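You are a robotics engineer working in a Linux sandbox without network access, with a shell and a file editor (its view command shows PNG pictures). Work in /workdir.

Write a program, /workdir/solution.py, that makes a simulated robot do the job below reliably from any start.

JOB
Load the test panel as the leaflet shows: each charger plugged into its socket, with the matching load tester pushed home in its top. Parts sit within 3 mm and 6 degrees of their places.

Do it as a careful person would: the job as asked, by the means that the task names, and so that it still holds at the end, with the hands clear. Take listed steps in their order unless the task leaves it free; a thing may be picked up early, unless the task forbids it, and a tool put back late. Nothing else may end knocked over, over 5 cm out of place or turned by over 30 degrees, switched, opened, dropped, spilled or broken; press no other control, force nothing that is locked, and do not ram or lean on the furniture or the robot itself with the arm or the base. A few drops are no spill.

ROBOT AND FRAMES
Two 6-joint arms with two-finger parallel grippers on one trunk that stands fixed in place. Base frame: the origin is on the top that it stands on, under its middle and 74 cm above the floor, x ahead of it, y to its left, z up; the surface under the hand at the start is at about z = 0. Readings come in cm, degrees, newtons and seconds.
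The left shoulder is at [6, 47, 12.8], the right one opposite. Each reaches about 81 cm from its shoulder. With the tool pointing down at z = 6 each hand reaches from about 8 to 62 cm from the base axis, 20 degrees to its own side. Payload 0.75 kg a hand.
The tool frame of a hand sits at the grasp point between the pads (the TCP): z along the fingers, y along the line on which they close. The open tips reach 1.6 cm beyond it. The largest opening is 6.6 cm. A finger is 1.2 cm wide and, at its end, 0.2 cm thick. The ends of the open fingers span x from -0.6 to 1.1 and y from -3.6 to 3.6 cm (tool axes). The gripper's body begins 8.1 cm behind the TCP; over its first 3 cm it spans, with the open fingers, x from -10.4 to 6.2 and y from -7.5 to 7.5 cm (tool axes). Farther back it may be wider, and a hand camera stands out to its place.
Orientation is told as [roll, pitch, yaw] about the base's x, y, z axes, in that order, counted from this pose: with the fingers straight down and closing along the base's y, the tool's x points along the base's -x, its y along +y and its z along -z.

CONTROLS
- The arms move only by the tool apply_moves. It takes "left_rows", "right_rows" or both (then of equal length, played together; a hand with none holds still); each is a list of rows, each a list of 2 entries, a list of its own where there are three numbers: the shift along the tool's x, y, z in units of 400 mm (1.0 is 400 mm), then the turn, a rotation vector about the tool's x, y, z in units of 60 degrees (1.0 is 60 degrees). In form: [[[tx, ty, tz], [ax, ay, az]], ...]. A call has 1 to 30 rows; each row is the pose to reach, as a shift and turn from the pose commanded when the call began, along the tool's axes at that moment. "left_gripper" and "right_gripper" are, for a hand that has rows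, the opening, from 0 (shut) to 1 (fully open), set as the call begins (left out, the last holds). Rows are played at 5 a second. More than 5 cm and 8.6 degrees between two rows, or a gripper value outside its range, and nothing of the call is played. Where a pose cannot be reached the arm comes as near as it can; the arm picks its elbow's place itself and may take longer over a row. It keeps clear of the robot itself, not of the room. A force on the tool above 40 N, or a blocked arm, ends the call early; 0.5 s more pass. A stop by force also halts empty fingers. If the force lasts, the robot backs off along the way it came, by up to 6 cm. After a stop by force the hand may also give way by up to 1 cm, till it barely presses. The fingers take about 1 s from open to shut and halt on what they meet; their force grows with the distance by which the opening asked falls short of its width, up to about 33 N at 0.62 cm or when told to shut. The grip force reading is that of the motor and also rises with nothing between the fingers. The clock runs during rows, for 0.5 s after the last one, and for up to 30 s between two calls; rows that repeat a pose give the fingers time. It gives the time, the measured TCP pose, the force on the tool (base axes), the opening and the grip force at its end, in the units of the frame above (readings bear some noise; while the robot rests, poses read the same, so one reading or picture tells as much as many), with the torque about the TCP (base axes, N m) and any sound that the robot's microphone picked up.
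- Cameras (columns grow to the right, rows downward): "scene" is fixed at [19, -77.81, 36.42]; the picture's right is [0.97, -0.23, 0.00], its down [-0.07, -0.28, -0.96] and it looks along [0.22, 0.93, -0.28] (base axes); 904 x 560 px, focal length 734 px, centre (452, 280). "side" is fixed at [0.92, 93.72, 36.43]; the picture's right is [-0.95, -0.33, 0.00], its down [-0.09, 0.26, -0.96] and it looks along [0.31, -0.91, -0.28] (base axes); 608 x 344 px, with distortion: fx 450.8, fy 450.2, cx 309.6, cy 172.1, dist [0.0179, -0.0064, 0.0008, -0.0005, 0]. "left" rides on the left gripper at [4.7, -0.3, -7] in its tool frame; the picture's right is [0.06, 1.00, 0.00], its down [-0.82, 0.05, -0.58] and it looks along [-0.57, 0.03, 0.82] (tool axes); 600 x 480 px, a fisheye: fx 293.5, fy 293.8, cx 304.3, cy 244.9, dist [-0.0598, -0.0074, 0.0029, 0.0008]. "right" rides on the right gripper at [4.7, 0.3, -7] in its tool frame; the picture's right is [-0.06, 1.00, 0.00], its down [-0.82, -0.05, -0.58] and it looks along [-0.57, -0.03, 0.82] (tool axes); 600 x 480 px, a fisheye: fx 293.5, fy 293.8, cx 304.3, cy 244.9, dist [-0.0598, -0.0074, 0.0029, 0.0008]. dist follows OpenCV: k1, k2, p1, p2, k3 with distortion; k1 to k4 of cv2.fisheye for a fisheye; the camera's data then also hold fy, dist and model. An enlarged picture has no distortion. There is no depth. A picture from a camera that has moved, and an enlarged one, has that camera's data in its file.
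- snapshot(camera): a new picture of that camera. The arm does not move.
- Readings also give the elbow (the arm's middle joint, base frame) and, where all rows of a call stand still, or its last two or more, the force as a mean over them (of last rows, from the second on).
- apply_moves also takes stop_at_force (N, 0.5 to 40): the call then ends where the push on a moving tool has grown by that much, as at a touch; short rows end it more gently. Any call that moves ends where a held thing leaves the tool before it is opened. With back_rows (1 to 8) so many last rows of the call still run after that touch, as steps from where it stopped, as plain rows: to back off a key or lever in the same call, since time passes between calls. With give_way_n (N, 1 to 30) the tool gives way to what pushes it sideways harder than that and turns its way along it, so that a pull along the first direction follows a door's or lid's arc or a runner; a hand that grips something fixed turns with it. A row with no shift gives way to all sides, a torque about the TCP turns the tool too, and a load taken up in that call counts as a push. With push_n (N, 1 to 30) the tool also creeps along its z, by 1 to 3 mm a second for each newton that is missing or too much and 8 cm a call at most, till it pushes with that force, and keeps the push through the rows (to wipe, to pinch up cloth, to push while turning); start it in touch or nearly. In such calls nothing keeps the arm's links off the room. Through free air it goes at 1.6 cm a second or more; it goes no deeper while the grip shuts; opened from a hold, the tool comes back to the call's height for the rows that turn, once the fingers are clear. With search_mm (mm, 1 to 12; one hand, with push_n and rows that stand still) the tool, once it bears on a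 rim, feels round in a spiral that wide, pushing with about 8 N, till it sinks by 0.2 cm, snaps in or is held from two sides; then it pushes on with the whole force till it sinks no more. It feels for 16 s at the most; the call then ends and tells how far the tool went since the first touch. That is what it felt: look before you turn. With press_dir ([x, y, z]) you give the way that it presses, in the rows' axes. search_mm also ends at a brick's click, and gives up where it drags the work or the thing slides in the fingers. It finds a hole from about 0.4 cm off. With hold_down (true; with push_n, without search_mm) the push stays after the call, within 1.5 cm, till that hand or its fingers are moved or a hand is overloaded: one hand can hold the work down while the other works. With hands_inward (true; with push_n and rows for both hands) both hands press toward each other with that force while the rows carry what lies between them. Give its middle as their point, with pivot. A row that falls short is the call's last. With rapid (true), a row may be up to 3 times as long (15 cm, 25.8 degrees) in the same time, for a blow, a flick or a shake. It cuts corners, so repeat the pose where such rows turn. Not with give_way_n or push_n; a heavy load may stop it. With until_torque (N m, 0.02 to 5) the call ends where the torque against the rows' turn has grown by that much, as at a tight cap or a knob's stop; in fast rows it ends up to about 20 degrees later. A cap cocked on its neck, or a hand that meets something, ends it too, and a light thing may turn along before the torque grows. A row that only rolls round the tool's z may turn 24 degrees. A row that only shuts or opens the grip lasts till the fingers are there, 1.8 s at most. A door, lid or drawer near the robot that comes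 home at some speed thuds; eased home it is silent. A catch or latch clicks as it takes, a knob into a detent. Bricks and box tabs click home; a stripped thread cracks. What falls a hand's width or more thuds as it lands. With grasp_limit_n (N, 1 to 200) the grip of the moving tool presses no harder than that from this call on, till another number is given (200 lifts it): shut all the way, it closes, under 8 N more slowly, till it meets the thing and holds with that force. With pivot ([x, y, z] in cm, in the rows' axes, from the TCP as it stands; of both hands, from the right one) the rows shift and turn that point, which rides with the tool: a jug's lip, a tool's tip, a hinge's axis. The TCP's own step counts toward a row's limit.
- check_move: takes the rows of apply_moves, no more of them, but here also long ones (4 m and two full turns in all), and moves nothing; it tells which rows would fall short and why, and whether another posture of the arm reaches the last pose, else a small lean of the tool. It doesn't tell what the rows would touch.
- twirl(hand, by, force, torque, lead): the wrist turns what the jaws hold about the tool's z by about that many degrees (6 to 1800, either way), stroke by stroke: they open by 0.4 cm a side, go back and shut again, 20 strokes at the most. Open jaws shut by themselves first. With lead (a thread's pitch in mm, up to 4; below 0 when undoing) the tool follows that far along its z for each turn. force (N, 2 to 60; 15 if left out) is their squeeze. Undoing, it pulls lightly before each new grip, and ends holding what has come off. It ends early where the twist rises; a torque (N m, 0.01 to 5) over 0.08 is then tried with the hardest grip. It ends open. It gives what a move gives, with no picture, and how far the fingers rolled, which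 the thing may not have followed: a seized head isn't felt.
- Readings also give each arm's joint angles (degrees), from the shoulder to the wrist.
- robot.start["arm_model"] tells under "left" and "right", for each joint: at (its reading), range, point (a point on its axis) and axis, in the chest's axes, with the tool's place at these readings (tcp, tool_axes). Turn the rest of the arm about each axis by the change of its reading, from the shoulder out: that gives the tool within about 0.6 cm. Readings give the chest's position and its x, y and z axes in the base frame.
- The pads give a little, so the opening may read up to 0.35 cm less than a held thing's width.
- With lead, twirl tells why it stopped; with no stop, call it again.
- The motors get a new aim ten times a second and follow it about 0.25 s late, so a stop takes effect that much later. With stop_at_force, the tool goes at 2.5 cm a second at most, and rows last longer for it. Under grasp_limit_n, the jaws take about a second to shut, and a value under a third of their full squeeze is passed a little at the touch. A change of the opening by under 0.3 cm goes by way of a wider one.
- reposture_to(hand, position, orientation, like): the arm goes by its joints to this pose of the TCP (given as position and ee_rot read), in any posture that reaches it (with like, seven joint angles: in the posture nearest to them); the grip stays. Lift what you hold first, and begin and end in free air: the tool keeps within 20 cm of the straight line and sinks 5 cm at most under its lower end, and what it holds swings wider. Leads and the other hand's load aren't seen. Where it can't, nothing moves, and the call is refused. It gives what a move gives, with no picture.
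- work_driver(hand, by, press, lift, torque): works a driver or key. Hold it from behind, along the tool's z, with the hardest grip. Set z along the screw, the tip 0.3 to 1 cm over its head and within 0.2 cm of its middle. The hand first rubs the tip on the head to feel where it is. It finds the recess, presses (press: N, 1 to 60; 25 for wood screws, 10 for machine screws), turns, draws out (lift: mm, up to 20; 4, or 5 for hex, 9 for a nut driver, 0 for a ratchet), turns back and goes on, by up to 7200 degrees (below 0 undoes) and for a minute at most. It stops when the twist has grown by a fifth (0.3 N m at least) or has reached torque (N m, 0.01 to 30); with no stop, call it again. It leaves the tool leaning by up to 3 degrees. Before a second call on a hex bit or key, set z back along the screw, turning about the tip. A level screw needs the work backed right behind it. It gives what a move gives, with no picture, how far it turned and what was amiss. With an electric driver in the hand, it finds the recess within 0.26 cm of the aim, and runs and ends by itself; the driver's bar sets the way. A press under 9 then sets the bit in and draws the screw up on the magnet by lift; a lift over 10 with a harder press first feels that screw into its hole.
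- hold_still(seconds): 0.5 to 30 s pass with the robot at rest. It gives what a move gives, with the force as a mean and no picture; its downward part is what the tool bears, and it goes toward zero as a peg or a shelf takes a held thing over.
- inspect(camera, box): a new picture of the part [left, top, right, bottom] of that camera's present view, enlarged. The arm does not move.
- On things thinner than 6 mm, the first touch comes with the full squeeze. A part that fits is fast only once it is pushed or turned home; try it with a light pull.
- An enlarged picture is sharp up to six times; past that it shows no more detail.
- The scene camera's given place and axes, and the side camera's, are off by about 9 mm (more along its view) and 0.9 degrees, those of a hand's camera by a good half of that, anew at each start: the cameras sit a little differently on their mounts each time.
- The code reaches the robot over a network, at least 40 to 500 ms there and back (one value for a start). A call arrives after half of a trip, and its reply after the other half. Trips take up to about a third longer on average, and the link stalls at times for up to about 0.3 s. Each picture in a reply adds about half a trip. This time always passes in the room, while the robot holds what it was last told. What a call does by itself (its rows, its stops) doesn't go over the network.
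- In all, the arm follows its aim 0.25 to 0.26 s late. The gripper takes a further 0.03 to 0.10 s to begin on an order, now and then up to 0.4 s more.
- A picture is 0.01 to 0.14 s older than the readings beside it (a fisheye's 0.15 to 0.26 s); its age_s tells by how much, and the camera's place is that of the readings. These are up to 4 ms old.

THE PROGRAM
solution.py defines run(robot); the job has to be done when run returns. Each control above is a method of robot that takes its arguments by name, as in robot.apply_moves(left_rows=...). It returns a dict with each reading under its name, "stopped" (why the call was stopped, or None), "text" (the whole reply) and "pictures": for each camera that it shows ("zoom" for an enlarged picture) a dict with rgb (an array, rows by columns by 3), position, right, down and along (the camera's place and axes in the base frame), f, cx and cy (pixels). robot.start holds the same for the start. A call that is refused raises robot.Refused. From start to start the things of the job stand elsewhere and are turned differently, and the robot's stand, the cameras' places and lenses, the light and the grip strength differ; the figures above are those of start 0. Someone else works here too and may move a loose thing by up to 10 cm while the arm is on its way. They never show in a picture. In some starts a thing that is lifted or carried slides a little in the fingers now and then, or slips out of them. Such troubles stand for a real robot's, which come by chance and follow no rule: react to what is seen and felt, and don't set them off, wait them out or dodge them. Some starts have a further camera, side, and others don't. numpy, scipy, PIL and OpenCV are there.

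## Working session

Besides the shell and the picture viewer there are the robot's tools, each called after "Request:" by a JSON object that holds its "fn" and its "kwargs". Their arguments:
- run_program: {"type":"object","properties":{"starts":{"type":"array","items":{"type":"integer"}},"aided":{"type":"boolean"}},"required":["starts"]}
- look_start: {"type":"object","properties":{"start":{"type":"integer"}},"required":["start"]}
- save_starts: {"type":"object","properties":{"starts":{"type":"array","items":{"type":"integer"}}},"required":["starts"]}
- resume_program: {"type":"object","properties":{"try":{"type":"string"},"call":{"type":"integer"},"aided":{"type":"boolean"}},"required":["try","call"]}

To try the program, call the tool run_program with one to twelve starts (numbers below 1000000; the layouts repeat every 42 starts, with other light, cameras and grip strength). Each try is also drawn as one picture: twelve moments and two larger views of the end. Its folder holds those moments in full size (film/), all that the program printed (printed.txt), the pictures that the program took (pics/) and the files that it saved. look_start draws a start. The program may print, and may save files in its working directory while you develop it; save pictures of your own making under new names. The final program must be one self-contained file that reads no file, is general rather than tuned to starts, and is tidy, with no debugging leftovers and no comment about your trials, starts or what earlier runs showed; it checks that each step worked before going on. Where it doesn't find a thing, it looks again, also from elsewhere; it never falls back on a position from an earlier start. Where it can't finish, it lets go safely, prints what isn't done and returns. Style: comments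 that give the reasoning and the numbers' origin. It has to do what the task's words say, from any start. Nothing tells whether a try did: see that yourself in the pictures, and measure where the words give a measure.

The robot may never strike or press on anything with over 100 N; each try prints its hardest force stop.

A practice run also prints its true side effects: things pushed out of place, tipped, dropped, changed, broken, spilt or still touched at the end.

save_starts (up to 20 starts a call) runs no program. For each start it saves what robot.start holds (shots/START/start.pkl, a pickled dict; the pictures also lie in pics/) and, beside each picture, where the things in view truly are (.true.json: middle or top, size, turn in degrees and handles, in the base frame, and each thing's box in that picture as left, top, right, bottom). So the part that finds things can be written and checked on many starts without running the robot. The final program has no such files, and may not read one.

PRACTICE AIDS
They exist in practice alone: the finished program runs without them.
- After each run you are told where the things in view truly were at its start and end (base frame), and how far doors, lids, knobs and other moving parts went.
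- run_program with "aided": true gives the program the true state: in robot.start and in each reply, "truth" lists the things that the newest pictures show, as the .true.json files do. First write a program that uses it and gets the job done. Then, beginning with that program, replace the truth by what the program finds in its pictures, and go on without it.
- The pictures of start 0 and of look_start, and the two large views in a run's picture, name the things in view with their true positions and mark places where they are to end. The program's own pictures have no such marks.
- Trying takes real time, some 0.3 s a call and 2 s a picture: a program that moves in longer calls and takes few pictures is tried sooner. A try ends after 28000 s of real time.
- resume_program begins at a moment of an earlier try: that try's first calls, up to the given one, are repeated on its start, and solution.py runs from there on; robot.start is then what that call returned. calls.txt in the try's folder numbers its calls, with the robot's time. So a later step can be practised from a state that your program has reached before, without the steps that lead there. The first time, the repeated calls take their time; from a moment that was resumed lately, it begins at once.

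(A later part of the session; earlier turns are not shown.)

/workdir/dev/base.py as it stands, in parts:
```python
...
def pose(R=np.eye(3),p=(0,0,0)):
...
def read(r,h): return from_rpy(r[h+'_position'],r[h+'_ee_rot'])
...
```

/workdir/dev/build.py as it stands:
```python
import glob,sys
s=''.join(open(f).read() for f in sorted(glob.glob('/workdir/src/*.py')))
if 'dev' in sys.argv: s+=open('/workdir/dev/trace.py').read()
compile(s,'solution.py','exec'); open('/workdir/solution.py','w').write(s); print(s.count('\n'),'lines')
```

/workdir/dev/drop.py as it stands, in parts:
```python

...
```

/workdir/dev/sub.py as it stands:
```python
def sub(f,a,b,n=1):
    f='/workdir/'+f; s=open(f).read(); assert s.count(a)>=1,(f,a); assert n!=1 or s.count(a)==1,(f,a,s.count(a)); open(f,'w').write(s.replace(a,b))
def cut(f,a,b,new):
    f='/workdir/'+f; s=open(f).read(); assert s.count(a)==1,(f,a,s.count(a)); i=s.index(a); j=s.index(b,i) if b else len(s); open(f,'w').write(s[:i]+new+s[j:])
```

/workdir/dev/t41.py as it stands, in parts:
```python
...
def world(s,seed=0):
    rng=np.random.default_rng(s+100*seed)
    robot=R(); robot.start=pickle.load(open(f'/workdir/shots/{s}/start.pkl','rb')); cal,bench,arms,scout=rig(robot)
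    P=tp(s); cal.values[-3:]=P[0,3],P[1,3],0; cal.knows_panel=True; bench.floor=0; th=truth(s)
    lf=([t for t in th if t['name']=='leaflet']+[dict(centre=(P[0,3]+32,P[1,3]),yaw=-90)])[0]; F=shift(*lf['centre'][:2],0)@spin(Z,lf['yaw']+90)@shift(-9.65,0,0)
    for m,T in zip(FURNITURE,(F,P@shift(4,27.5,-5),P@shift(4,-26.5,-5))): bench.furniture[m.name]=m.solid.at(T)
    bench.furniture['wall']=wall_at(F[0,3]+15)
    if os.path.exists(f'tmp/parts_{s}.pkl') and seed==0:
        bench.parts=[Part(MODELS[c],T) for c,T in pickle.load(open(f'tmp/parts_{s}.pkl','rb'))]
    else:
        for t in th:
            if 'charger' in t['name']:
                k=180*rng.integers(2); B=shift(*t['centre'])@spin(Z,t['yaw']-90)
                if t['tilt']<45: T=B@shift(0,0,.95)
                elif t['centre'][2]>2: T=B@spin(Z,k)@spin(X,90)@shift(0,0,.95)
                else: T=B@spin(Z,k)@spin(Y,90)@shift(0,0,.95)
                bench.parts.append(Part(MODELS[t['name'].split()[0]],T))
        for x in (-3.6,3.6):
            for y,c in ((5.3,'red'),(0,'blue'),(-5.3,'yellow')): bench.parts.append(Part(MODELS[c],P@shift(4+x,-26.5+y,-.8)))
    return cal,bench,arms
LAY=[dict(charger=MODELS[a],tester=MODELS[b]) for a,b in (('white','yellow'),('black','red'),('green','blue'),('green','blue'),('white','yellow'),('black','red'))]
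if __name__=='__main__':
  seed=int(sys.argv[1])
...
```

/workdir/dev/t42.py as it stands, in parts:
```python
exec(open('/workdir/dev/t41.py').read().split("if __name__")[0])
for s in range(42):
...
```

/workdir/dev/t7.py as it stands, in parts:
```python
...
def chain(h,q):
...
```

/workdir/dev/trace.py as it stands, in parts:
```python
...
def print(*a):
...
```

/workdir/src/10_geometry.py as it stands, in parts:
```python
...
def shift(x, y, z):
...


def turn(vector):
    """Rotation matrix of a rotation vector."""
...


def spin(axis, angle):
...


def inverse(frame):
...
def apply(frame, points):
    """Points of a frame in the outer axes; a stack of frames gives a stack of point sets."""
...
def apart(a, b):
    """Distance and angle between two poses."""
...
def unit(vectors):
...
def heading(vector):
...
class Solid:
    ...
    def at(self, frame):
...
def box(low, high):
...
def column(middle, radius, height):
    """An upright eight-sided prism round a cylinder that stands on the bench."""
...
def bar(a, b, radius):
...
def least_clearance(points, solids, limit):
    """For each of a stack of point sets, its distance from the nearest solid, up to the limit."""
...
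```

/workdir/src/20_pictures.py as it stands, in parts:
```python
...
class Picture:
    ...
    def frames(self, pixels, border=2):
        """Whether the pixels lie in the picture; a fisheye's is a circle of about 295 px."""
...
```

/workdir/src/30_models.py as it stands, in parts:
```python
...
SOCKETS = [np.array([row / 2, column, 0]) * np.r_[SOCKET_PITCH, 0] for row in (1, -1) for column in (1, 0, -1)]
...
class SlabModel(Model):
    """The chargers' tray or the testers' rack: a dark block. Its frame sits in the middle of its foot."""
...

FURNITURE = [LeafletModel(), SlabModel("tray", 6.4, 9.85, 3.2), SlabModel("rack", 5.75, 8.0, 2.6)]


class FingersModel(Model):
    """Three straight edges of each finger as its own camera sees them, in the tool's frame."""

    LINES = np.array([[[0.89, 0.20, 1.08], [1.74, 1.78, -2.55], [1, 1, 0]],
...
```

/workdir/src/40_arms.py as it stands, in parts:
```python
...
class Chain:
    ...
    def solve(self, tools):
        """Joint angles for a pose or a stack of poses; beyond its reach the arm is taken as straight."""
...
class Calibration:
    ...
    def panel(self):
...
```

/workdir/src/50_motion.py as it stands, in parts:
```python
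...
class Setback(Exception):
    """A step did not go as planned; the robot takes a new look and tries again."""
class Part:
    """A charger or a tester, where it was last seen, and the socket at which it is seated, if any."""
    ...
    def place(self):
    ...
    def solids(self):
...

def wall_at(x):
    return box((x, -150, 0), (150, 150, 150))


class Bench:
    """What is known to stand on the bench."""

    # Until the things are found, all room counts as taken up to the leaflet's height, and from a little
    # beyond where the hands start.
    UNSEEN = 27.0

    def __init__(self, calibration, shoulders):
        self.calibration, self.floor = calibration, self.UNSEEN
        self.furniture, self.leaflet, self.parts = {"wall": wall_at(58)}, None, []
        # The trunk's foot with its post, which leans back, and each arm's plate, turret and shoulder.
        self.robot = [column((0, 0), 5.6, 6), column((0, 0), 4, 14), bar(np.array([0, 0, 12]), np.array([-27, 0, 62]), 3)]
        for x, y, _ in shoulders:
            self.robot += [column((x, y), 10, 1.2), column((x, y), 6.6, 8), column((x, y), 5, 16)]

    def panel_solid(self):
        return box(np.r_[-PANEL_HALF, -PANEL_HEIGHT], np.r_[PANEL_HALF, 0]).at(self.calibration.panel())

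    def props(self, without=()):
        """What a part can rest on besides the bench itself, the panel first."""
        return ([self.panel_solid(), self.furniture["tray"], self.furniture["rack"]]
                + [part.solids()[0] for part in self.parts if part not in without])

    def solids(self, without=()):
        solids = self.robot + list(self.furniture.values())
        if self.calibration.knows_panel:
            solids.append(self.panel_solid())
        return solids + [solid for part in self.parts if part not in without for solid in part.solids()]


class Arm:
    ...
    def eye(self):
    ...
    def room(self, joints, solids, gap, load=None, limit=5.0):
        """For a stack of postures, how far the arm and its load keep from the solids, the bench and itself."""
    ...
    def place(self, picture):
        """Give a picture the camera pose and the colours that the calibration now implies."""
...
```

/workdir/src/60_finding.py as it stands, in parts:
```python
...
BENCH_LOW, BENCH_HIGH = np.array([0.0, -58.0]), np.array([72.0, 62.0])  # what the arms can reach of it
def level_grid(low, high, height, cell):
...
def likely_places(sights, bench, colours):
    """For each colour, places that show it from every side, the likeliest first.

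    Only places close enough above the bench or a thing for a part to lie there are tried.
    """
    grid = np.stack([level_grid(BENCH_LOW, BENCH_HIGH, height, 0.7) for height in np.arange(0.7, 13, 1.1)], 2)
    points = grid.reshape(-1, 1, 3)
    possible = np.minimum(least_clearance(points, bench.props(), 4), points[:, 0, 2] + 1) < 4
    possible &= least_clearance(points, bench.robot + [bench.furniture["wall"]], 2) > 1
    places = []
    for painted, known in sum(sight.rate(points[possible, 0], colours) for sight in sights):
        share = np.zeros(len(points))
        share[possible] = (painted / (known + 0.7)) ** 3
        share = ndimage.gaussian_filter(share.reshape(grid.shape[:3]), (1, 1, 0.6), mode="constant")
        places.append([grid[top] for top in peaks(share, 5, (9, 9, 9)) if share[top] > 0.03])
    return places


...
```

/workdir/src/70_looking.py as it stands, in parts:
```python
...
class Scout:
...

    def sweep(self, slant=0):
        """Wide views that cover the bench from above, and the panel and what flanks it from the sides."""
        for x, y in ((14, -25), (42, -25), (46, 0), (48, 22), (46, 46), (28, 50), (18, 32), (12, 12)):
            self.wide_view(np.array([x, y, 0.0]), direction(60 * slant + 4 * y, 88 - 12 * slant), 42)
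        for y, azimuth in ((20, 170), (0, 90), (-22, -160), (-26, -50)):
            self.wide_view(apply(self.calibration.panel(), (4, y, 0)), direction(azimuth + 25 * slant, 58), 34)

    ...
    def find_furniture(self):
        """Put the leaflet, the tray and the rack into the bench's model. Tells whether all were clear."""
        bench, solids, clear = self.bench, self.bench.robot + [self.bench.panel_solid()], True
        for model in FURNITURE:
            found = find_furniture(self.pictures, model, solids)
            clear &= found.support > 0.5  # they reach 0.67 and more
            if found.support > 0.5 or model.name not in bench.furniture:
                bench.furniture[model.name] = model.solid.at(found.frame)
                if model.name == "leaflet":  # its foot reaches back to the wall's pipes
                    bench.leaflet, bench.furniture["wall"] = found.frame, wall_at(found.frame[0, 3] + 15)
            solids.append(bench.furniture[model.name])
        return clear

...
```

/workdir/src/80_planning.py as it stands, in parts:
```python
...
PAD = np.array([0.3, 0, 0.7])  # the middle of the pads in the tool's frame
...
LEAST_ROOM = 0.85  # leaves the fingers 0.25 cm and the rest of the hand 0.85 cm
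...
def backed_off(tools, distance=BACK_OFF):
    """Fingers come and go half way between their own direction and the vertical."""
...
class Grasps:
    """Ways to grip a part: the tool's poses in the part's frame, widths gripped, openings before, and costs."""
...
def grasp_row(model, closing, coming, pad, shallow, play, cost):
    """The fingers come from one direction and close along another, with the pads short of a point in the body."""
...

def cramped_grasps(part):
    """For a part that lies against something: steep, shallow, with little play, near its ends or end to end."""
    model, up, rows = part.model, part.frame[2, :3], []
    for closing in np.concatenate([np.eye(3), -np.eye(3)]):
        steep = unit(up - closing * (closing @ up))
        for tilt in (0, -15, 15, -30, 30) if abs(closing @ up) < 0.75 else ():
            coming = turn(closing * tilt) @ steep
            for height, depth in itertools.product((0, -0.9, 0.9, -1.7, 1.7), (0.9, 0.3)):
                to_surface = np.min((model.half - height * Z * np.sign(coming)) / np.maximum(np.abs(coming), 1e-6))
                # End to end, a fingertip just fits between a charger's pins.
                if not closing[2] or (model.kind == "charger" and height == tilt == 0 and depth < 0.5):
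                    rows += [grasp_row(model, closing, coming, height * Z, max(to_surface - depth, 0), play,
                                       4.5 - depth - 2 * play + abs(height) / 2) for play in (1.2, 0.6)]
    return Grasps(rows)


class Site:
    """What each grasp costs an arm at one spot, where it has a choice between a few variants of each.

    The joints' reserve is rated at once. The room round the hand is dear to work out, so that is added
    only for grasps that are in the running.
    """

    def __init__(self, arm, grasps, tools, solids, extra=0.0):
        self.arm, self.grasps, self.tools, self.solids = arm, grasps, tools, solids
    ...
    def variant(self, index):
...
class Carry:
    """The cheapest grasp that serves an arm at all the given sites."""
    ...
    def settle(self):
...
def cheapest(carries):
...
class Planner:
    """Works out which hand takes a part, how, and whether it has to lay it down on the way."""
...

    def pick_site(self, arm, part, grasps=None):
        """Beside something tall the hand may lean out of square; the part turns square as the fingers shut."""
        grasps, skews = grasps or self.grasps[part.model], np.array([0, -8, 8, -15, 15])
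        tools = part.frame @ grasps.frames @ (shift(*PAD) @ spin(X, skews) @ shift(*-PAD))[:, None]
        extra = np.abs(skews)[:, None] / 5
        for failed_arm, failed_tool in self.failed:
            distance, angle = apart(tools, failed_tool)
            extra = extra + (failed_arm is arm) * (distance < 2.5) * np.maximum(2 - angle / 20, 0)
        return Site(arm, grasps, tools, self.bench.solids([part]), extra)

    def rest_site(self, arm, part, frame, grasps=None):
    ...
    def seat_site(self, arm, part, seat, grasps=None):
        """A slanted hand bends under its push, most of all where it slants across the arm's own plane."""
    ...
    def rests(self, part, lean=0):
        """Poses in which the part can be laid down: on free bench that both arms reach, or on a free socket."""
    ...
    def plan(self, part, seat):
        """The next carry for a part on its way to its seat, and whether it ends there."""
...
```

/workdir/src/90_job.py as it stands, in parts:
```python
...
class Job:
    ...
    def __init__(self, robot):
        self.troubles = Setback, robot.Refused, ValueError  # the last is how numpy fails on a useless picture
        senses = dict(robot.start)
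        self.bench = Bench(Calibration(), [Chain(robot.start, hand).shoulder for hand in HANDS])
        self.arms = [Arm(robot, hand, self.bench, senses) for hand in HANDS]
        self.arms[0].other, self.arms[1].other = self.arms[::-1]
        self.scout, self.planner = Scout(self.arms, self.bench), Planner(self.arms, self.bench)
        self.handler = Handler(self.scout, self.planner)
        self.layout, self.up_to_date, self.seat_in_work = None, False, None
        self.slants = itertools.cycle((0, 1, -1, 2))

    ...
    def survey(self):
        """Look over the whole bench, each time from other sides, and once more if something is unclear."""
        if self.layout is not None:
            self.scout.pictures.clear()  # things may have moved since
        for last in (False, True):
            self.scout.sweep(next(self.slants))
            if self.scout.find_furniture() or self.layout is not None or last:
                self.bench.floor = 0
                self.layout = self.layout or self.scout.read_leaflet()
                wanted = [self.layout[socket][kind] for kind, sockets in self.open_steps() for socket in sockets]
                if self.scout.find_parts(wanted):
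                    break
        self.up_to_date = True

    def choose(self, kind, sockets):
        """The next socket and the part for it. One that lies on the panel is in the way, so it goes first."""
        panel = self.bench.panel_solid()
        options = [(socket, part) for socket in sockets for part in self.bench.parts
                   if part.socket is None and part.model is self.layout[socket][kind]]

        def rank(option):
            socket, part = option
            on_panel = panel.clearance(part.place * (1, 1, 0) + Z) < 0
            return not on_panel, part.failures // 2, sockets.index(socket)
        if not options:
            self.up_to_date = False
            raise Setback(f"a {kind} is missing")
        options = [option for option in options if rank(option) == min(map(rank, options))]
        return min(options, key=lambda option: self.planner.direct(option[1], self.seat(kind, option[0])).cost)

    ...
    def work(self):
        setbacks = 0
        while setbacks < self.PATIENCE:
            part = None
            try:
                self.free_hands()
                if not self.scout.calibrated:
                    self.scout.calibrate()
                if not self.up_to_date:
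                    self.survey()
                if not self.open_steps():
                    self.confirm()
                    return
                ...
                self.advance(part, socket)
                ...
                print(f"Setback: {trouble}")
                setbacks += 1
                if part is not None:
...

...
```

View /workdir/tmp/a.png

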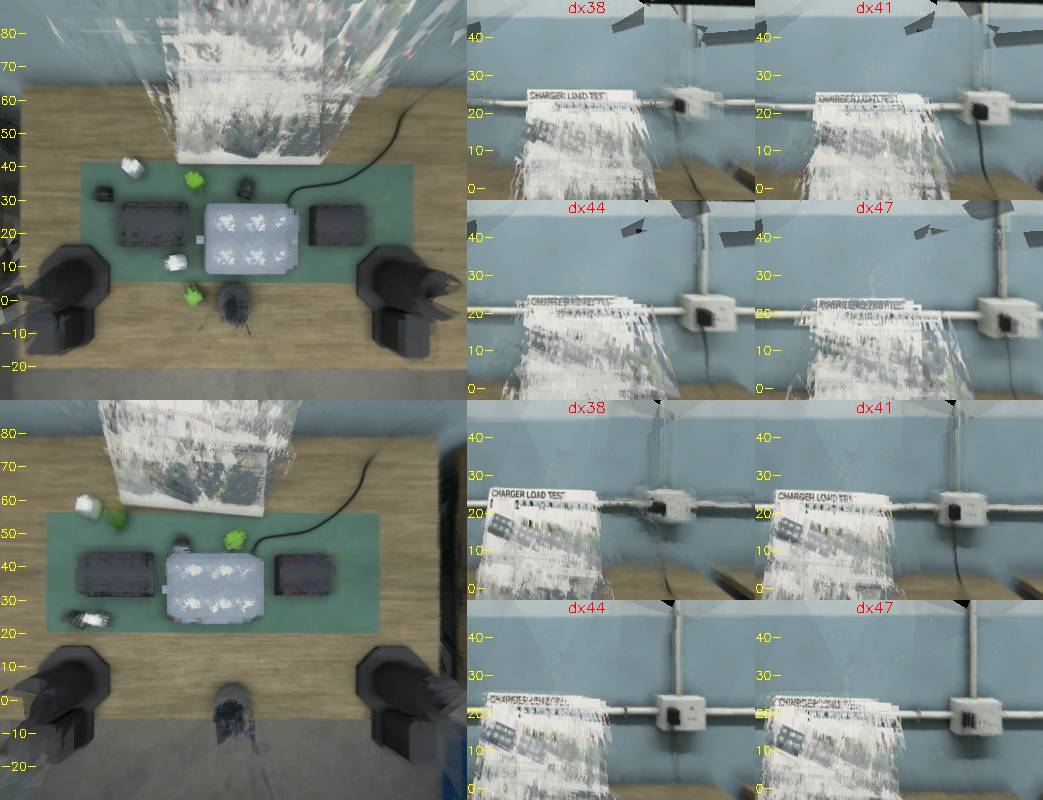

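```bash
cd /workdir && python3 - <<'E'
exec(open('/workdir/dev/sub.py').read())
sub('src/70_looking.py','''                if model.name == "leaflet":  # its foot reaches back to the wall's pipes
                    bench.leaflet, bench.furniture["wall"] = found.frame, wall_at(found.frame[0, 3] + 15)
''','''                if model.name == "leaflet":
                    bench.leaflet = found.frame
''')
sub('src/70_looking.py','''        bench, solids, clear = self.bench, self.bench.robot + [self.bench.panel_solid()], True
''','''        bench, solids, clear = self.bench, self.bench.robot + [self.bench.panel_solid()], True
        bench.furniture.update({name: solid.at(self.calibration.panel()) for name, solid in FIXTURES.items()})
''')
sub('src/30_models.py','''SlabModel("rack", 5.75, 8.0, 2.6)]
''','''SlabModel("rack", 5.75, 8.0, 2.6)]
# The panel is bolted down, so the wall with its pipe, the panel's plug in it and the bench's front edge
# have their places in the panel's frame.
FIXTURES = {"wall": box((44, -150, -5), (150, 150, 150)), "plug": box((39, -70, -5), (50, -35, 60))}
BENCH_FRONT = -39.0
''')
cut('src/50_motion.py','def wall_at(x):','class Bench:','')
sub('src/50_motion.py','{"wall": wall_at(58)}','{"wall": box((58, -150, 0), (150, 150, 150))}')
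sub('src/50_motion.py','''        # The trunk's foot with its post, which leans back, and each arm's plate, turret and shoulder.
        self.robot = [column((0, 0), 5.6, 6), column((0, 0), 4, 14), bar(np.array([0, 0, 12]), np.array([-27, 0, 62]), 3)]
        for x, y, _ in shoulders:
            self.robot += [column((x, y), 10, 1.2), column((x, y), 6.6, 8), column((x, y), 5, 16)]
''','''        # The trunk's foot with its post, which leans back, and each arm's plate, turret, shoulder and rear box.
        self.robot = [column((0, 0), 5.6, 6), column((0, 0), 4, 14), bar(12 * Z, 62 * Z - 27 * X, 3)]
        for x, y, _ in shoulders:
            self.robot += [column((x, y), 10, 1.2), column((x, y), 6.6, 8), column((x, y), 5, 16),
                           box((x - 21, y - 7, 0), (x, y + 7, 6.5))]
''')
sub('src/60_finding.py','''    grid = np.stack([level_grid(BENCH_LOW, BENCH_HIGH, height, 0.7) for height in np.arange(0.7, 13, 1.1)], 2)
''','''    low = bench.calibration.panel()[0, 3] + BENCH_FRONT, BENCH_LOW[1]  # a part that has fallen can lie anywhere
    grid = np.stack([level_grid(low, BENCH_HIGH, height, 0.7) for height in np.arange(0.7, 13, 1.1)], 2)
''')
sub('src/70_looking.py','''        for x, y in ((14, -25), (42, -25), (46, 0), (48, 22), (46, 46), (28, 50), (18, 32), (12, 12)):
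''','''        spots = [(14, -25), (42, -25), (46, 0), (48, 22), (46, 46), (28, 50), (18, 32), (12, 12)]
        if thorough:
            spots += [(-4, 20), (-4, -20), (28, -50), (55, -40)]
        for x, y in spots:
''')
sub('src/70_looking.py','''    def sweep(self, slant=0):
        """Wide views that cover the bench from above, and the panel and what flanks it from the sides."""''','''    def sweep(self, slant, thorough):
        """Wide views of the bench from above, if need be into its corners, and of the panel from the sides."""''')
sub('src/90_job.py','self.scout.sweep(next(self.slants))','self.scout.sweep(next(self.slants), thorough=last)')
sub('src/90_job.py','''            self.up_to_date = False
            raise Setback(f"a {kind} is missing")''','''            self.up_to_date, self.setbacks = False, self.setbacks + 4  # it has looked twice already
            raise Setback(f"a {kind} is missing")''')
sub('src/90_job.py','''        setbacks = 0
        while setbacks < self.PATIENCE:''','''        while self.setbacks < self.PATIENCE:''')
sub('src/90_job.py','                setbacks += 1','                self.setbacks += 1')
sub('src/90_job.py','self.layout, self.up_to_date, self.seat_in_work = None, False, None','self.layout, self.up_to_date, self.seat_in_work, self.setbacks = None, False, None, 0')
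sub('dev/t41.py',"bench.furniture['wall']=wall_at(F[0,3]+15)","bench.furniture.update({k:v.at(P) for k,v in FIXTURES.items()})")
E
cat > dev/t55.py <<'E'
src=open('/workdir/dev/t41.py').read(); exec(src[:src.index("if __name__")])
def stuck_world(i):
    rng=np.random.default_rng(i); s=int(rng.integers(42)); cal,bench,arms=world(s,1); P=cal.panel(); n=int(rng.integers(6))
    rack=[p for p in bench.parts if p.model.kind=='tester']; bench.parts=rack[n+1:]
    for k in range(6):
        for kind,h in (('charger',2.5),('tester',7.6))[:1+(k<n)]: p=Part(LAY[k][kind],P@shift(*SOCKETS[k]+h*Z)); p.socket=k; bench.parts.append(p)
    m=LAY[n]['tester']; others=[s for p in bench.parts for s in p.solids()]
    while 1:
        edge=rng.random()<.15; T=P@shift(rng.uniform(-8.8,8.8),rng.uniform(-12.3,12.3),1.1 if edge else .65)@spin(Z,rng.uniform(0,360))@spin(X if edge else Y,90)
        if least_clearance(apply(T,np.concatenate([m.points,m.skin]))[None],others,1)[0]>0.02: break
    part=Part(m,T); bench.parts.append(part); return cal,bench,arms,part,n,P@shift(*SOCKETS[n]+7.6*Z)
def best_room(pl,arms,part,g):
    best=-9
    for a in arms:
        s=pl.pick_site(a,part,g); ok=np.isfinite(s.costs)
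        for o in np.unique(s.grasps.openings):
            v,c=np.nonzero(ok&(s.grasps.openings==o))
            if len(v): T=s.tools[v,c]; best=max(best,a.room(a.chain.solve(np.concatenate([T,backed_off(T)])),s.solids,o,limit=2.2).reshape(2,-1).min(0).max())
    return best
if __name__=='__main__':
  for i in range(int(sys.argv[1]),40,2):
    cal,bench,arms,part,n,seat=stuck_world(i); pl=Planner(arms,bench); L=inverse(cal.panel())@part.frame
    print(f'{i}:n{n}({L[0,3]:.0f},{L[1,3]:.0f})a{heading(L[:3,2])%180:.0f} {best_room(pl,arms,part,cramped_grasps(part)):.2f}',end='; ',flush=True)
E
time (python3 dev/t55.py 0 > tmp/o1 2>&1 & python3 dev/t55.py 1 > tmp/o2 2>&1; wait); cat tmp/o1; echo; cat tmp/o2
```

```text
0:n3(-8,-12)a113 1.15; 2:n1(-1,3)a168 0.56; 4:n5(8,-10)a39 1.07; 6:n3(-8,9)a93 1.47; 8:n1(-1,-3)a39 0.59; 10:n5(1,-1)a98 0.10; 12:n1(-9,1)a38 1.12; 14:n4(8,-5)a167 1.03; 16:n3(8,12)a59 1.53; 18:n2(8,-12)a86 1.03; 20:n1(-7,12)a160 1.72; 22:n2(2,-11)a172 0.65; 24:n1(7,2)a111 0.45; 26:n2(-8,5)a113 0.38; 28:n5(-0,-5)a169 0.56; 30:n1(-0,7)a40 0.44; 32:n0(8,4)a119 1.12; 34:n0(-5,4)a174 0.50; 36:n1(7,-2)a66 0.64; 38:n2(-1,12)a13 0.99; 
1:n3(-0,12)a166 0.93; 3:n0(-0,-8)a84 0.53; 5:n4(-2,-11)a18 0.65; 7:n3(-9,8)a107 1.07; 9:n5(-0,-11)a2 0.65; 11:n0(-1,-5)a120 1.30; 13:n5(2,-12)a148 1.07; 15:n4(1,11)a119 0.84; 17:n5(1,-3)a77 0.18; 19:n2(-1,11)a133 0.82; 21:n4(-5,4)a177 0.62; 23:n4(-1,-4)a23 0.37; 25:n0(9,7)a44 1.12; 27:n4(-9,-7)a106 1.07; 29:n0(0,-6)a47 0.44; 31:n5(-8,-8)a82 1.25; 33:n2(-9,7)a109 0.64; 35:n2(-9,-11)a10 1.41; 37:n4(8,-11)a66 1.07; 39:n3(-6,-5)a29 0.64; 
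real	0m30.015s
user	0m56.729s
sys	0m1.460s
```

```bash
cd /workdir && cat > dev/t56.py <<'E'
src=open('/workdir/dev/t55.py').read(); exec(src[:src.index("if __name__")])
def br(arms,bench,part,g,turns):
    best=-9; so=bench.solids([part])
    for a in arms:
        s=Site(a,g,part.frame@g.frames@(shift(*PAD)@turns@shift(*-PAD))[:,None],so); ok=np.isfinite(s.costs)
        for o in np.unique(g.openings):
            v,c=np.nonzero(ok&(g.openings==o))
            if len(v): T=s.tools[v,c]; best=max(best,a.room(a.chain.solve(np.concatenate([T,backed_off(T)])),so,o,limit=2.2).reshape(2,-1).min(0).max())
    return best
for i in [2,8,10,22,24,26,28,30,34,36,3,5,9,17,21,23,29,33,39][int(sys.argv[1])::2]:
    cal,bench,arms,part,n,seat=stuck_world(i); g=cramped_grasps(part); sk=spin(X,[0,-8,8,-15,15])
    print(i,np.round([br(arms,bench,part,g,sk)]+[br(arms,bench,part,g,(spin(Z,[-a,a])[:,None]@sk).reshape(-1,4,4)) for a in (15,28)],2),end='; ',flush=True)
E
time (python3 dev/t56.py 0 > tmp/o1 2>&1 & python3 dev/t56.py 1 > tmp/o2 2>&1; wait); cat tmp/o1; echo; cat tmp/o2
```

```text
Traceback (most recent call last):
  File "/workdir/dev/t56.py", line 1, in <module>
    src=open('/workdir/dev/t55.py').read(); exec(src[:src.index("if __name__")])
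                                            ~~~~^^^^^^^^^^^^^^^^^^^^^^^^^^^^^^^^
  File "<string>", line 1
    src=open('/workdir/dev/t41.py').read(); exec(src[:src.index("
                                                                ^
SyntaxError: unterminated string literal (detected at line 1)

Traceback (most recent call last):
  File "/workdir/dev/t56.py", line 1, in <module>
    src=open('/workdir/dev/t55.py').read(); exec(src[:src.index("if __name__")])
                                            ~~~~^^^^^^^^^^^^^^^^^^^^^^^^^^^^^^^^
  File "<string>", line 1
    src=open('/workdir/dev/t41.py').read(); exec(src[:src.index("
                                                                ^
SyntaxError: unterminated string literal (detected at line 1)
real	0m0.081s
user	0m0.117s
sys	0m0.004s
```

```bash
cd /workdir && sed -i '1s/src.index/src.rindex/' dev/t56.py && (python3 dev/t56.py 0 > tmp/o1 2>&1 & python3 dev/t56.py 1 > tmp/o2 2>&1; wait); cat tmp/o1; echo; cat tmp/o2
```

```text
2 [0.56 0.65 0.65]; 10 [0.1  0.13 0.06]; 24 [0.45 0.49 0.63]; 28 [0.56 0.62 0.36]; 34 [0.5  0.63 0.32]; 3 [0.53 0.63 0.58]; 9 [0.65 0.65 0.65]; 21 [0.62 0.63 0.48]; 29 [0.44 0.65 0.65]; 39 [0.64 0.63 0.65]; 
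8 [0.59 0.65 0.65]; 22 [0.65 0.65 0.65]; 26 [0.38 0.5  0.58]; 30 [0.44 0.59 0.65]; 36 [0.64 0.49 0.55]; 5 [0.65 0.65 0.65]; 17 [0.18 0.3  0.34]; 23 [0.37 0.65 0.65]; 33 [0.64 1.07 1.02]; 
```

```bash
cd /workdir && python3 - <<'E'
exec(open('/workdir/dev/sub.py').read())
f='src/80_planning.py'
cut(f,'def cramped_grasps(part):','class Site:','''def cramped_grasps(part):
    """For a part that lies against something: steep, shallow, with little play, near its ends or end to end.

    If that has failed before, the fingers may brush what is round it; the arm is soft enough for that.
    """
    model, up, rows = part.model, part.frame[2, :3], []
    depths = (0.9, 0.3) if model.kind == "charger" else (0.3, -0.1)  # of the pads' middle under the part's top
    for closing in np.concatenate([np.eye(3), -np.eye(3)]):
        steep = unit(up - closing * (closing @ up))
        for tilt in (0, -15, 15, -30, 30) if abs(closing @ up) < 0.75 else ():
            coming = turn(closing * tilt) @ steep
            for height, depth in itertools.product((0, -0.9, 0.9, -1.7, 1.7), depths):
                to_surface = np.min((model.half - height * Z * np.sign(coming)) / np.maximum(np.abs(coming), 1e-6))
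                # End to end, a fingertip just fits between a charger's pins.
                if not closing[2] or (model.kind == "charger" and height == tilt == 0 and depth < 0.5):
                    rows += [grasp_row(model, closing, coming, height * Z, max(to_surface - depth, 0), play,
                                       4.5 - depth - 2 * play + abs(height) / 2) for play in (1.2, 0.6)]
    return Grasps(rows, least_room=LEAST_ROOM - 0.25 * min(part.failures, 3))


''')
cut(f,'    def pick_site(self, arm, part, grasps=None):','        for failed_arm','''    def pick_site(self, arm, part, grasps=None):
        """Beside something tall the hand may be out of square; the part turns square as the fingers shut."""
        skews = spin(X, [0, -8, 8, -15, 15])
        if grasps:
            skews = np.concatenate(spin(Z, [0, -15, 15])[:, None] @ skews)
        grasps = grasps or self.grasps[part.model]
        tools = part.frame @ grasps.frames @ (shift(*PAD) @ skews @ shift(*-PAD))[:, None]
        extra = apart(skews, pose())[1][:, None] / 5
''')
E
cat > dev/t57.py <<'E'
src=open('/workdir/dev/t55.py').read(); exec(src[:src.rindex("if __name__")])
for i in range(int(sys.argv[1]),40,2):
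    cal,bench,arms,part,n,seat=stuck_world(i); pl=Planner(arms,bench); t=time.process_time()
    for part.failures in range(4):
        c,done=pl.plan(part,seat)
        if c: break
    print(f'{i}:f{part.failures}',f'{c.cost:.0f}{"s" if done else "r"}v{c.sites[0].variant(c.index)}' if c else 'NONE',f'{time.process_time()-t:.0f}s',end='; ',flush=True)
E
(python3 dev/t57.py 0 > tmp/o1 2>&1 & python3 dev/t57.py 1 > tmp/o2 2>&1; wait); cat tmp/o1; echo; cat tmp/o2
```

```text
0:f3 NONE 15s; 2:f0 9rv5 10s; 4:f3 NONE 4s; 6:f0 5rv0 6s; 8:f0 10rv10 8s; 10:f3 14rv3 24s; 12:f0 5rv0 7s; 14:f0 5rv0 5s; 16:f0 5rv0 7s; 18:f0 8sv0 1s; 20:f0 4sv0 0s; 22:f0 10sv0 3s; 24:f1 11rv1 9s; 26:f1 11rv5 12s; 28:f1 8rv0 15s; 30:f1 10rv11 17s; 32:f0 6sv2 0s; 34:f1 8rv0 14s; 36:f1 8rv0 11s; 38:f0 5rv0 4s; 
1:f0 5rv0 3s; 3:f0 11rv6 4s; 5:f3 NONE 20s; 7:f0 8rv0 8s; 9:f0 5rv0 6s; 11:f0 8rv2 8s; 13:f0 6sv1 0s; 15:f0 7rv0 7s; 17:f2 12rv6 20s; 19:f0 10rv2 6s; 21:f0 7rv0 10s; 23:f1 10rv10 12s; 25:f0 7sv2 2s; 27:f0 8sv3 5s; 29:f0 10rv11 6s; 31:f0 5sv0 0s; 33:f0 8rv0 7s; 35:f0 4rv0 8s; 37:f0 12sv4 5s; 39:f3 NONE 43s; 
```

```bash
cd /workdir && cat > dev/t58.py <<'E'
src=open('/workdir/dev/t55.py').read(); exec(src[:src.rindex("if __name__")])
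for i in map(int,sys.argv[1:]):
    cal,bench,arms,part,n,seat=stuck_world(i); pl=Planner(arms,bench); part.failures=1
    picks=[Carry(pl.pick_site(a,part,g)).settle() for a in arms for g in (None,cramped_grasps(part))]
    print(i,'n',n,'panel',cal.panel()[:2,3],'part',part.place.round(),'picks',[round(c.cost,1) for c in picks],'seat',[round(Carry(pl.seat_site(a,part,seat)).settle().cost,1) for a in arms])
    R=pl.rests(part); firsts=[c.sites[0] for c in picks if np.isfinite(c.cost)]; seats=[pl.seat_site(a,part,seat) for a in arms]
    for k in range(0,len(R),16):
        A=[cheapest([Carry(s,pl.rest_site(s.arm,part,f,s.grasps)) for s in firsts]).cost for f in R[k:k+16]]; B=[cheapest([Carry(pl.rest_site(s.arm,part,f),s) for s in seats]).cost for f in R[k:k+16]]
        print('  ',R[k][:3,3].round(),''.join('.' if np.isinf(a) else 'a' for a in A),''.join('.' if np.isinf(b) else 'b' for b in B))
E
(python3 dev/t58.py 0 4 > tmp/o1 2>&1 & python3 dev/t58.py 5 39 > tmp/o2 2>&1; wait); cat tmp/o1 tmp/o2 | sed -e 's/np.float64//g'
```

```text
0 n 3 panel [18. -4.] part [ 10. -16.   6.] picks [(inf), (5.8), (2.9), (4.2)] seat [(0.3), (0.4)]
   [34.  6.  1.] a.a.a.a.a.a.a.a. .b...b.b.b.b.b.b
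   [10. 16.  1.] a.a.a.a.a.a.a.a. ...b.b.b.b.b.b.b
   [34. 14.  1.] a.a.a...a.a.a.a. .b...b.b.b.b.b.b
   [10. 24.  1.] a.a.a.a.a.a.a.a. .b.b.b.b.b.b.b.b
Traceback (most recent call last):
  File "/workdir/dev/t58.py", line 3, in <module>
    cal,bench,arms,part,n,seat=stuck_world(i); pl=Planner(arms,bench); part.failures=1
                               ~~~~~~~~~~~^^^
  File "<string>", line 3, in stuck_world
  File "<string>", line 5, in world
TypeError: 'list' object is not callable
5 n 4 panel [23. -4.] part [ 21. -15.   6.] picks [(inf), (inf), (inf), (4.6)] seat [(0.4), (0.3)]
   [10. 14.  1.] ..a.a........... .b.b...b...b.b.b
   [38.  6.  1.] ..a.........a... .b.....b.b.....b
   [14. 20.  1.] ................ .b.b.b.b.b.b.b.b
   [42. 12.  1.] ................ .b.......b...b.b
Traceback (most recent call last):
  File "/workdir/dev/t58.py", line 3, in <module>
    cal,bench,arms,part,n,seat=stuck_world(i); pl=Planner(arms,bench); part.failures=1
                               ~~~~~~~~~~~^^^
  File "<string>", line 3, in stuck_world
  File "<string>", line 5, in world
TypeError: 'list' object is not callable
```

```bash
cd /workdir && rm -f runs/033*/tape.pkl && cat > dev/brief.sh <<'E'
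# only the lines where something happened, each cut short
python3 /workdir/dev/sum.py $1 | sed -E 's/ \| miss [0-9./]*//g; s/ \| close! [a-z]+ +[0-9.]+ [0-9.]+ m0\.[0-3][0-9] l[-0-9.]+//g; s/ \| [0-9]+ side [0-9./]+ 0\.[0-3][0-9]? [0-4]\.[0-9]//g; s/ \| glance 0\.[345][0-9]( \||$)/\1/g; s/ \| 4:no [-0-9.]+ [0-9]+s \| plain:S [-0-9.]+ [0-9]+s/ | 2nd/; s/Setback: (the )?/!/g; s/ \| [0-9]+ heard thud[a-z, ]*//; s/ \| [0-9]+ !dropped//; s/ \| [0-9]+ stop: stopped in row [0-9]+ \([a-z ]+\): / | /g; s/; the commanded pose[^|]*//g' | grep -vE '^[0-9]+ ... . . (rest|seat) [^|]*(\| 4:S [^|]*)?$|^[0-9]+ parts True|^$' | cut -c1-${2:-330} | uniq | head -${3:-70}
E
python3 dev/build.py dev && cat dev/drop.py >> solution.py
```

```text
2297 lines
```

Request:
{"fn": "run_program", "kwargs": {"starts": [177,189,204,182], "aided": true}}

```text
start 177: the program ran to its end; ended at 2012 s after 814 calls; force stops 0; side effects: none; picture: runs/034_start177/film.png
truly, at the start (base frame, cm): white fast charger middle [9.8, 12.8, 1.4], turned -96.0 degrees; yellow load tester middle [25.6, -35.8, 3.8], turned -90.0 degrees; black fast charger middle [35.2, 17.0, 1.4], turned -10.0 degrees; red load tester middle [25.6, -25.2, 3.8], turned -90.0 degrees; green fast charger middle [33.6, 25.9, 1.4], turned -89.0 degrees; blue load tester middle [25.6, -30.5, 3.8], turned -90.0 degrees; green fast charger middle [34.1, -0.9, 1.4], turned -68.0 degrees; blue load tester middle [18.4, -30.5, 3.8], turned -90.0 degrees; white fast charger middle [30.5, 39.7, 1.4], turned 175.0 degrees; yellow load tester middle [18.4, -35.8, 3.8], turned -90.0 degrees; black fast charger middle [12.9, 33.5, 2.2], turned -80.0 degrees; red load tester middle [18.4, -25.2, 3.8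], turned -90.0 degrees
truly, at the end (base frame, cm): white fast charger middle [13.5, -4.0, 6.6], turned -90.0 degrees; yellow load tester middle [36.4, -18.1, 0.7], turned 41.0 degrees; black fast charger middle [22.5, -4.0, 6.6], turned 90.0 degrees; red load tester middle [22.5, -4.0, 12.2], turned -90.0 degrees; green fast charger middle [22.5, -12.0, 6.6], turned 90.0 degrees; blue load tester middle [22.5, -12.0, 12.2], turned -90.0 degrees; green fast charger middle [13.5, 4.1, 6.6], turned 90.0 degrees; blue load tester middle [13.6, 4.1, 12.3], turned 90.0 degrees; white fast charger middle [22.5, 4.0, 6.6], turned -90.0 degrees; yellow load tester middle [22.5, 4.2, 12.2], turned 89.0 degrees; black fast charger middle [13.5, -12.0, 6.6], turned 90.0 degrees; red load tester middle [13.5, -12.1, 12.2], turned -90.0 degrees

start 189: the program ran to its end; ended at 9954 s after 4806 calls; force stops 0; side effects: none; picture: runs/034_start189/film.png
truly, at the start (base frame, cm): white fast charger middle [49.9, 35.0, 1.4], turned 139.0 degrees; yellow load tester middle [35.6, -30.8, 3.8], turned -90.0 degrees; black fast charger middle [12.6, 33.9, 1.4], turned 64.0 degrees; red load tester middle [35.6, -20.2, 3.8], turned -90.0 degrees; green fast charger middle [32.8, 45.2, 1.4], turned -144.0 degrees; blue load tester middle [35.6, -25.5, 3.8], turned -90.0 degrees; green fast charger middle [32.3, 16.4, 4.2], turned 148.0 degrees; blue load tester middle [28.4, -25.5, 3.8], turned -90.0 degrees; white fast charger middle [49.6, 19.8, 1.4], turned -129.0 degrees; yellow load tester middle [28.4, -30.8, 3.8], turned -90.0 degrees; black fast charger middle [45.6, 27.1, 1.4], turned -142.0 degrees; red load tester middle [28.4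, -20.2, 3.8], turned -90.0 degrees; leaflet middle [57.8, -8.8, 13.3], turned -82.0 degrees
truly, at the end (base frame, cm): white fast charger middle [32.5, 9.0, 6.6], turned 90.0 degrees; yellow load tester middle [23.5, 1.1, 12.2], turned 90.0 degrees; black fast charger middle [23.5, -7.0, 6.6], turned -90.0 degrees; red load tester middle [23.5, -6.9, 12.2], turned -90.0 degrees; green fast charger middle [23.5, 9.0, 6.6], turned 90.0 degrees; blue load tester middle [23.5, 9.1, 12.2], turned -90.0 degrees; green fast charger middle [32.5, -6.9, 6.6], turned 90.0 degrees; blue load tester middle [32.5, -6.9, 12.2], turned 90.0 degrees; white fast charger middle [23.5, 1.0, 6.6], turned -90.0 degrees; yellow load tester middle [32.4, 9.1, 12.2], turned 90.0 degrees; black fast charger middle [32.5, 1.0, 6.6], turned -90.0 degrees; red load tester middle [32.5, 1.1, 12.2], turned -91.0 degrees

start 204: the program ran to its end; ended at 1979 s after 749 calls; force stops 0; side effects: none; picture: runs/034_start204/film.png
truly, at the start (base frame, cm): white fast charger middle [41.7, 30.5, 1.4], turned 11.0 degrees; yellow load tester middle [25.6, -35.8, 3.8], turned -90.0 degrees; black fast charger middle [33.5, 12.1, 1.4], turned 26.0 degrees; red load tester middle [25.6, -25.2, 3.8], turned -90.0 degrees; green fast charger middle [9.2, 17.4, 1.4], turned 164.0 degrees; blue load tester middle [25.6, -30.5, 3.8], turned -90.0 degrees; green fast charger middle [33.2, -3.0, 1.4], turned -144.0 degrees; blue load tester middle [18.4, -30.5, 3.8], turned -90.0 degrees; white fast charger middle [8.5, 28.5, 1.4], turned 20.0 degrees; yellow load tester middle [18.4, -35.8, 3.8], turned -90.0 degrees; black fast charger middle [4.3, 12.0, 1.4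], turned 8.0 degrees; red load tester middle [18.4, -25.2, 3.8], turned -90.0 degrees; leaflet middle [49.6, -1.0, 13.3], turned -93.0 degrees
truly, at the end (base frame, cm): white fast charger middle [13.5, -4.0, 6.6], turned -90.0 degrees; yellow load tester middle [22.5, 4.0, 12.2], turned 90.0 degrees; black fast charger middle [22.5, -4.0, 6.6], turned 90.0 degrees; red load tester middle [22.5, -4.0, 12.2], turned -90.0 degrees; green fast charger middle [22.5, -12.0, 6.6], turned -90.0 degrees; blue load tester middle [22.5, -11.9, 12.2], turned 90.0 degrees; green fast charger middle [13.5, 4.0, 6.6], turned -90.0 degrees; blue load tester middle [5.4, -28.6, 0.7], turned -50.0 degrees; white fast charger middle [22.5, 4.0, 6.6], turned 90.0 degrees; yellow load tester middle [13.5, -4.0, 12.2], turned 90.0 degrees; black fast charger middle [13.5, -12.0, 6.6], turned 90.0 degrees; red load tester middle [13.5, -11.9, 12.2], turned 89.0 degrees

start 182: the program ran to its end; ended at 1749 s after 745 calls; force stops 1, the hardest at 40 N; side effects: none; picture: runs/034_start182/film.png
truly, at the start (base frame, cm): white fast charger middle [20.0, 33.6, 1.4], turned -55.0 degrees; yellow load tester middle [40.6, -30.8, 3.8], turned -90.0 degrees; black fast charger middle [19.1, 17.7, 1.4], turned 86.0 degrees; red load tester middle [40.6, -20.2, 3.8], turned -90.0 degrees; green fast charger middle [47.9, 11.9, 1.4], turned -119.0 degrees; blue load tester middle [40.6, -25.5, 3.8], turned -90.0 degrees; green fast charger middle [49.4, 2.5, 1.4], turned 66.0 degrees; blue load tester middle [33.4, -25.5, 3.8], turned -90.0 degrees; white fast charger middle [46.3, 21.0, 1.4], turned 6.0 degrees; yellow load tester middle [33.4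, -30.8, 3.8], turned -90.0 degrees; black fast charger middle [55.9, 27.9, 1.4], turned -41.0 degrees; red load tester middle [33.4, -20.2, 3.8], turned -90.0 degrees; leaflet middle [66.2, 0.4, 13.3], turned -87.0 degrees
truly, at the end (base frame, cm): white fast charger middle [37.5, 9.0, 6.6], turned 90.0 degrees; yellow load tester middle [37.5, 8.9, 12.2], turned -91.0 degrees; black fast charger middle [28.5, -7.0, 6.6], turned -90.0 degrees; red load tester middle [37.5, 1.1, 12.2], turned -90.0 degrees; green fast charger middle [28.5, 9.0, 6.6], turned 90.0 degrees; blue load tester middle [37.5, -6.9, 12.2], turned 90.0 degrees; green fast charger middle [37.5, -7.0, 6.6], turned -90.0 degrees; blue load tester middle [28.5, 9.1, 12.2], turned 90.0 degrees; white fast charger middle [28.5, 1.0, 6.6], turned 90.0 degrees; yellow load tester middle [28.5, 1.0, 12.2], turned 90.0 degrees; black fast charger middle [37.5, 1.0, 6.6], turned 90.0 degrees; red load tester middle [28.5, -6.9, 12.2], turned 90.0 degrees
```

```bash
cd /workdir && sh dev/brief.sh 034
```

```text
== 034_start177
83 gre c R seat c2.7 w4.4 66>24t | 93 DROP green charger [ 12.2 -12.9  14.6]
248 bla c R seat c3.1 w2.8 72>18t | 258 DROP black charger [ 13.6 -11.5  12.3]
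288 bla c R rest c10.3 w4.4 33>30u | 293 stop: row 1 (row 1: the arm would meet the robot's body; short by 0.5 cm and 0.0 degrees) | 295 !right arm was stopped: row 1 (row 1: the arm would meet the robot's body; short by 0.5 cm and 0.0 degrees)
299 bla c R rest c12.5 w4.4 30>30t | 304 stop: row 3 (row 3: the arm would meet the robot's body; short by 0.8 cm and 0.0 degrees) | 306 !right arm was stopped: row 3 (row 3: the arm would meet the robot's body; short by 0.8 cm and 0.0 degrees)
340 gre c R rest c2.3 w5.0 0>7t | 356 side 0.45/0.61 0.37 6.7
390 bla c R rest c15.4 w5.0 15>0t | 398 stop: row 1 (row 1: the arm would meet the robot's body; short by 0.4 cm and 1.0 degrees) | 400 !right arm was stopped: row 1 (row 1: the arm would meet the robot's body; short by 0.4 cm and 1.0 degrees)
404 bla c R rest c17.2 w4.4 30>30u | 408 stop: row 3 (row 3: the arm would meet the robot's body; short by 0.6 cm and 0.0 degrees) | 410 !right arm was stopped: row 3 (row 3: the arm would meet the robot's body; short by 0.6 cm and 0.0 degrees)
414 bla c R rest c19.6 w4.4 33>30t | 420 stop: row 1 (row 1: the arm would meet the robot's body; short by 0.8 cm and 0.0 degrees) | 422 !right arm was stopped: row 1 (row 1: the arm would meet the robot's body; short by 0.8 cm and 0.0 degrees)
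426 bla c R rest c23.1 w4.4 30>30u | 431 stop: row 1 (row 1: the arm would meet the robot's body; short by 0.7 cm and 0.0 degrees) | 433 !right arm was stopped: row 1 (row 1: the arm would meet the robot's body; short by 0.7 cm and 0.0 degrees)
437 bla c R rest c25.3 w4.4 30>30t | 442 stop: row 2 (row 2: the arm would meet the robot's body; short by 0.5 cm and 0.0 degrees) | 444 !right arm was stopped: row 2 (row 2: the arm would meet the robot's body; short by 0.5 cm and 0.0 degrees)
448 bla c R rest c30.5 w4.4 15>0t | 453 stop: row 2 (row 2: the arm would meet the robot's body; short by 0.7 cm and 0.0 degrees) | 455 !right arm was stopped: row 2 (row 2: the arm would meet the robot's body; short by 0.7 cm and 0.0 degrees)
459 bla c R rest c35.2 w4.4 24>15t | 464 stop: row 1 (row 1: the arm would meet the robot's body; short by 0.4 cm and 0.0 degrees) | 466 !right arm was stopped: row 1 (row 1: the arm would meet the robot's body; short by 0.4 cm and 0.0 degrees)
470 bla c R rest c39.5 w4.4 33>30u | 474 stop: row 3 (row 3: the arm would meet the robot's body; short by 0.3 cm and 0.0 degrees) | 476 !right arm was stopped: row 3 (row 3: the arm would meet the robot's body; short by 0.3 cm and 0.0 degrees)
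480 bla c R rest c43.7 w5.0 15>0t | 488 stop: row 2 (row 2: the arm would meet the robot's body; short by 0.8 cm and 0.0 degrees) | 490 !right arm was stopped: row 2 (row 2: the arm would meet the robot's body; short by 0.8 cm and 0.0 degrees)
494 bla c R rest c46.5 w4.4 30>30t | 500 stop: row 1 (row 1: the arm would meet the robot's body; short by 0.4 cm and 0.0 degrees) | 502 !right arm was stopped: row 1 (row 1: the arm would meet the robot's body; short by 0.4 cm and 0.0 degrees)
506 bla c R rest c51.6 w4.4 30>30u | 511 stop: row 2 (row 2: the arm would meet the robot's body; short by 1.0 cm and 0.0 degrees) | 513 !right arm was stopped: row 2 (row 2: the arm would meet the robot's body; short by 1.0 cm and 0.0 degrees)
569 yel t R seat c30.4 w1.3 12>12u | 580 DROP yellow tester [ 29.2 -11.1  15.9]| 582 !dropped
680 blu t R seat c30.4 w1.3 6>6u | 4:S 0.07 4s | 703 !no hand can get at the yellow tester
707 red t R seat c30.2 w1.3 0>0t | 717 DROP red tester [ 16.3 -15.9  16.2]
 | 743 !no hand can get at the yellow tester
769 red t L seat c4.9 w1.3 48>42u | 4:S 0. 6s | 793 !no hand can get at the yellow tester | 797 !no hand can get at the yellow tester | 801 !no hand can get at the yellow tester | 805 !no hand can get at the yellow tester | 809 !no hand can get at the yellow tester | 813 !no hand can get at the yellow tester | 814 Not done: the 
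== 034_start182
60 gre c L rest c2.0 w4.4 24>24t | 70 DROP green charger [41.2  4.9 10.3]
170 whi c L seat c4.4 w4.4 54>36t | 4:no -2.3 11s | 196 side 0.37/0.73 1.3 62.9 | 198 DROP white charger [37.4  9.2 12. ]
255 bla c L rest c1.6 w4.4 0>0t | the held thing left the tool| 272 !left arm was stopped: stopped in row 4 (left hand): the held thing left the tool
304 bla c R seat c1.9 w4.4 72>18t | 4:no -2.32 16s | 331 !black charger does not find its hole | 338 side 0.23/0.48 0.97 24.0 | the force on the tool passed its limit at 40 N (the readings are from after the stop); the co | 349 !right arm was stopped: stopped in row 3 (right hand): the force on the tool passed its limit at 40 N 
588 blu t R seat c1.6 w1.3 18>18t | 598 DROP blue tester [ 33.2 -24.6  11.7]
675 red t R seat c0.7 w2.2 0>0t | 685 DROP red tester [ 33.4 -20.1  10.9]
715 red t R seat c1.0 w1.3 20>12u | 4:S -0.02 4s | 745 The panel is loaded. | 745 cpu 284 panel [32.9   1.14  0.24]
== 034_start189
59 gre c L seat c2.1 w2.8 18>18u | 4:no 0.18 7s | 85 side 0.43/0.61 0.13 7.2 | plain:no 0.01 6s | 89 !green charger is not home yet | thumb:S -0.02 5s
108 bla c L seat c6.4 w4.4 36>54t | 118 DROP black charger [42.8 18.3 10.1]
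176 whi c L seat c4.6 w4.4 48>42t | 186 DROP white charger [48.  29.4  6.2]
220 whi c L seat c6.0 w2.8 24>66u | 4:no -0.2 4s | 241 side 0.30/0.51 0.66 6.0 | plain:no 0.31 6s | 245 !white charger is not home yet | thumb:S 0.03 5s
386 red t R seat c1.0 w1.3 12>12u | 396 DROP red tester [ 35.  -20.8  10.8]
502 yel t R seat c0.8 w2.2 6>6t | 512 DROP yellow tester [23.5  0.4 16.8]
545 yel t R rest c7.2 w2.2 30>30u | 563 side 0.27/0.60 0.62 46.9 | 564 !yellow tester has slid too far in the fingers
4776 red t R seat c1.1 w1.3 27>12u | 4:S -0.04 4s | 4806 The panel is loaded. | 4806 cpu 2552 panel [27.75  0.48 -0.88]
== 034_start204
59 gre c L rest c1.8 w4.4 0>0t | 69 DROP green charger [18.5  6.  10.5]
102 parts False 50
258 bla c L rest c2.6 w4.4 18>18t | glance 0.07 NONE | 261 !black charger is no longer where it was | 265 !black charger is not where it was
291 bla c R rest c2.3 w4.4 18>18u | 302 DROP black charger [13.9 10.2 18.1]
331 bla c L seat c7.2 w2.8 49>42t | 347 !black charger has slid too far in the fingers
363 bla c L seat c3.3 w2.8 48>42u | 4:no 0.33 5s | 384 side 0.41/0.56 0.11 7.0 | plain:no 0.33 6s | 387 stop: row 1 (row 1: the arm can't take that pose from this posture; short by 0.0 cm and 3.0 degrees) | 389 !black charger is not home yet | thumb:no 0.44 5s | thumb:no 0.18 5s | 412 !black charger is not home yet | thumb:S -0.
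596 blu t R seat c1.0 w1.3 6>6u | 606 DROP blue tester [ 16.5 -29.   10.5] | close! yellow 1.07 0.93 m0.78 l2.8
 | 638 !no hand can get at the blue tester
665 red t R seat c0.7 w2.2 0>0t | 4:S -0.03 4s | 688 !no hand can get at the blue tester | 692 !no hand can get at the blue tester | 696 !no hand can get at the blue tester | 700 !no hand can get at the blue tester | 704 !no hand can get at the blue tester | 708 !no hand can get at the blue tester | 712 !no hand can get at the b
```

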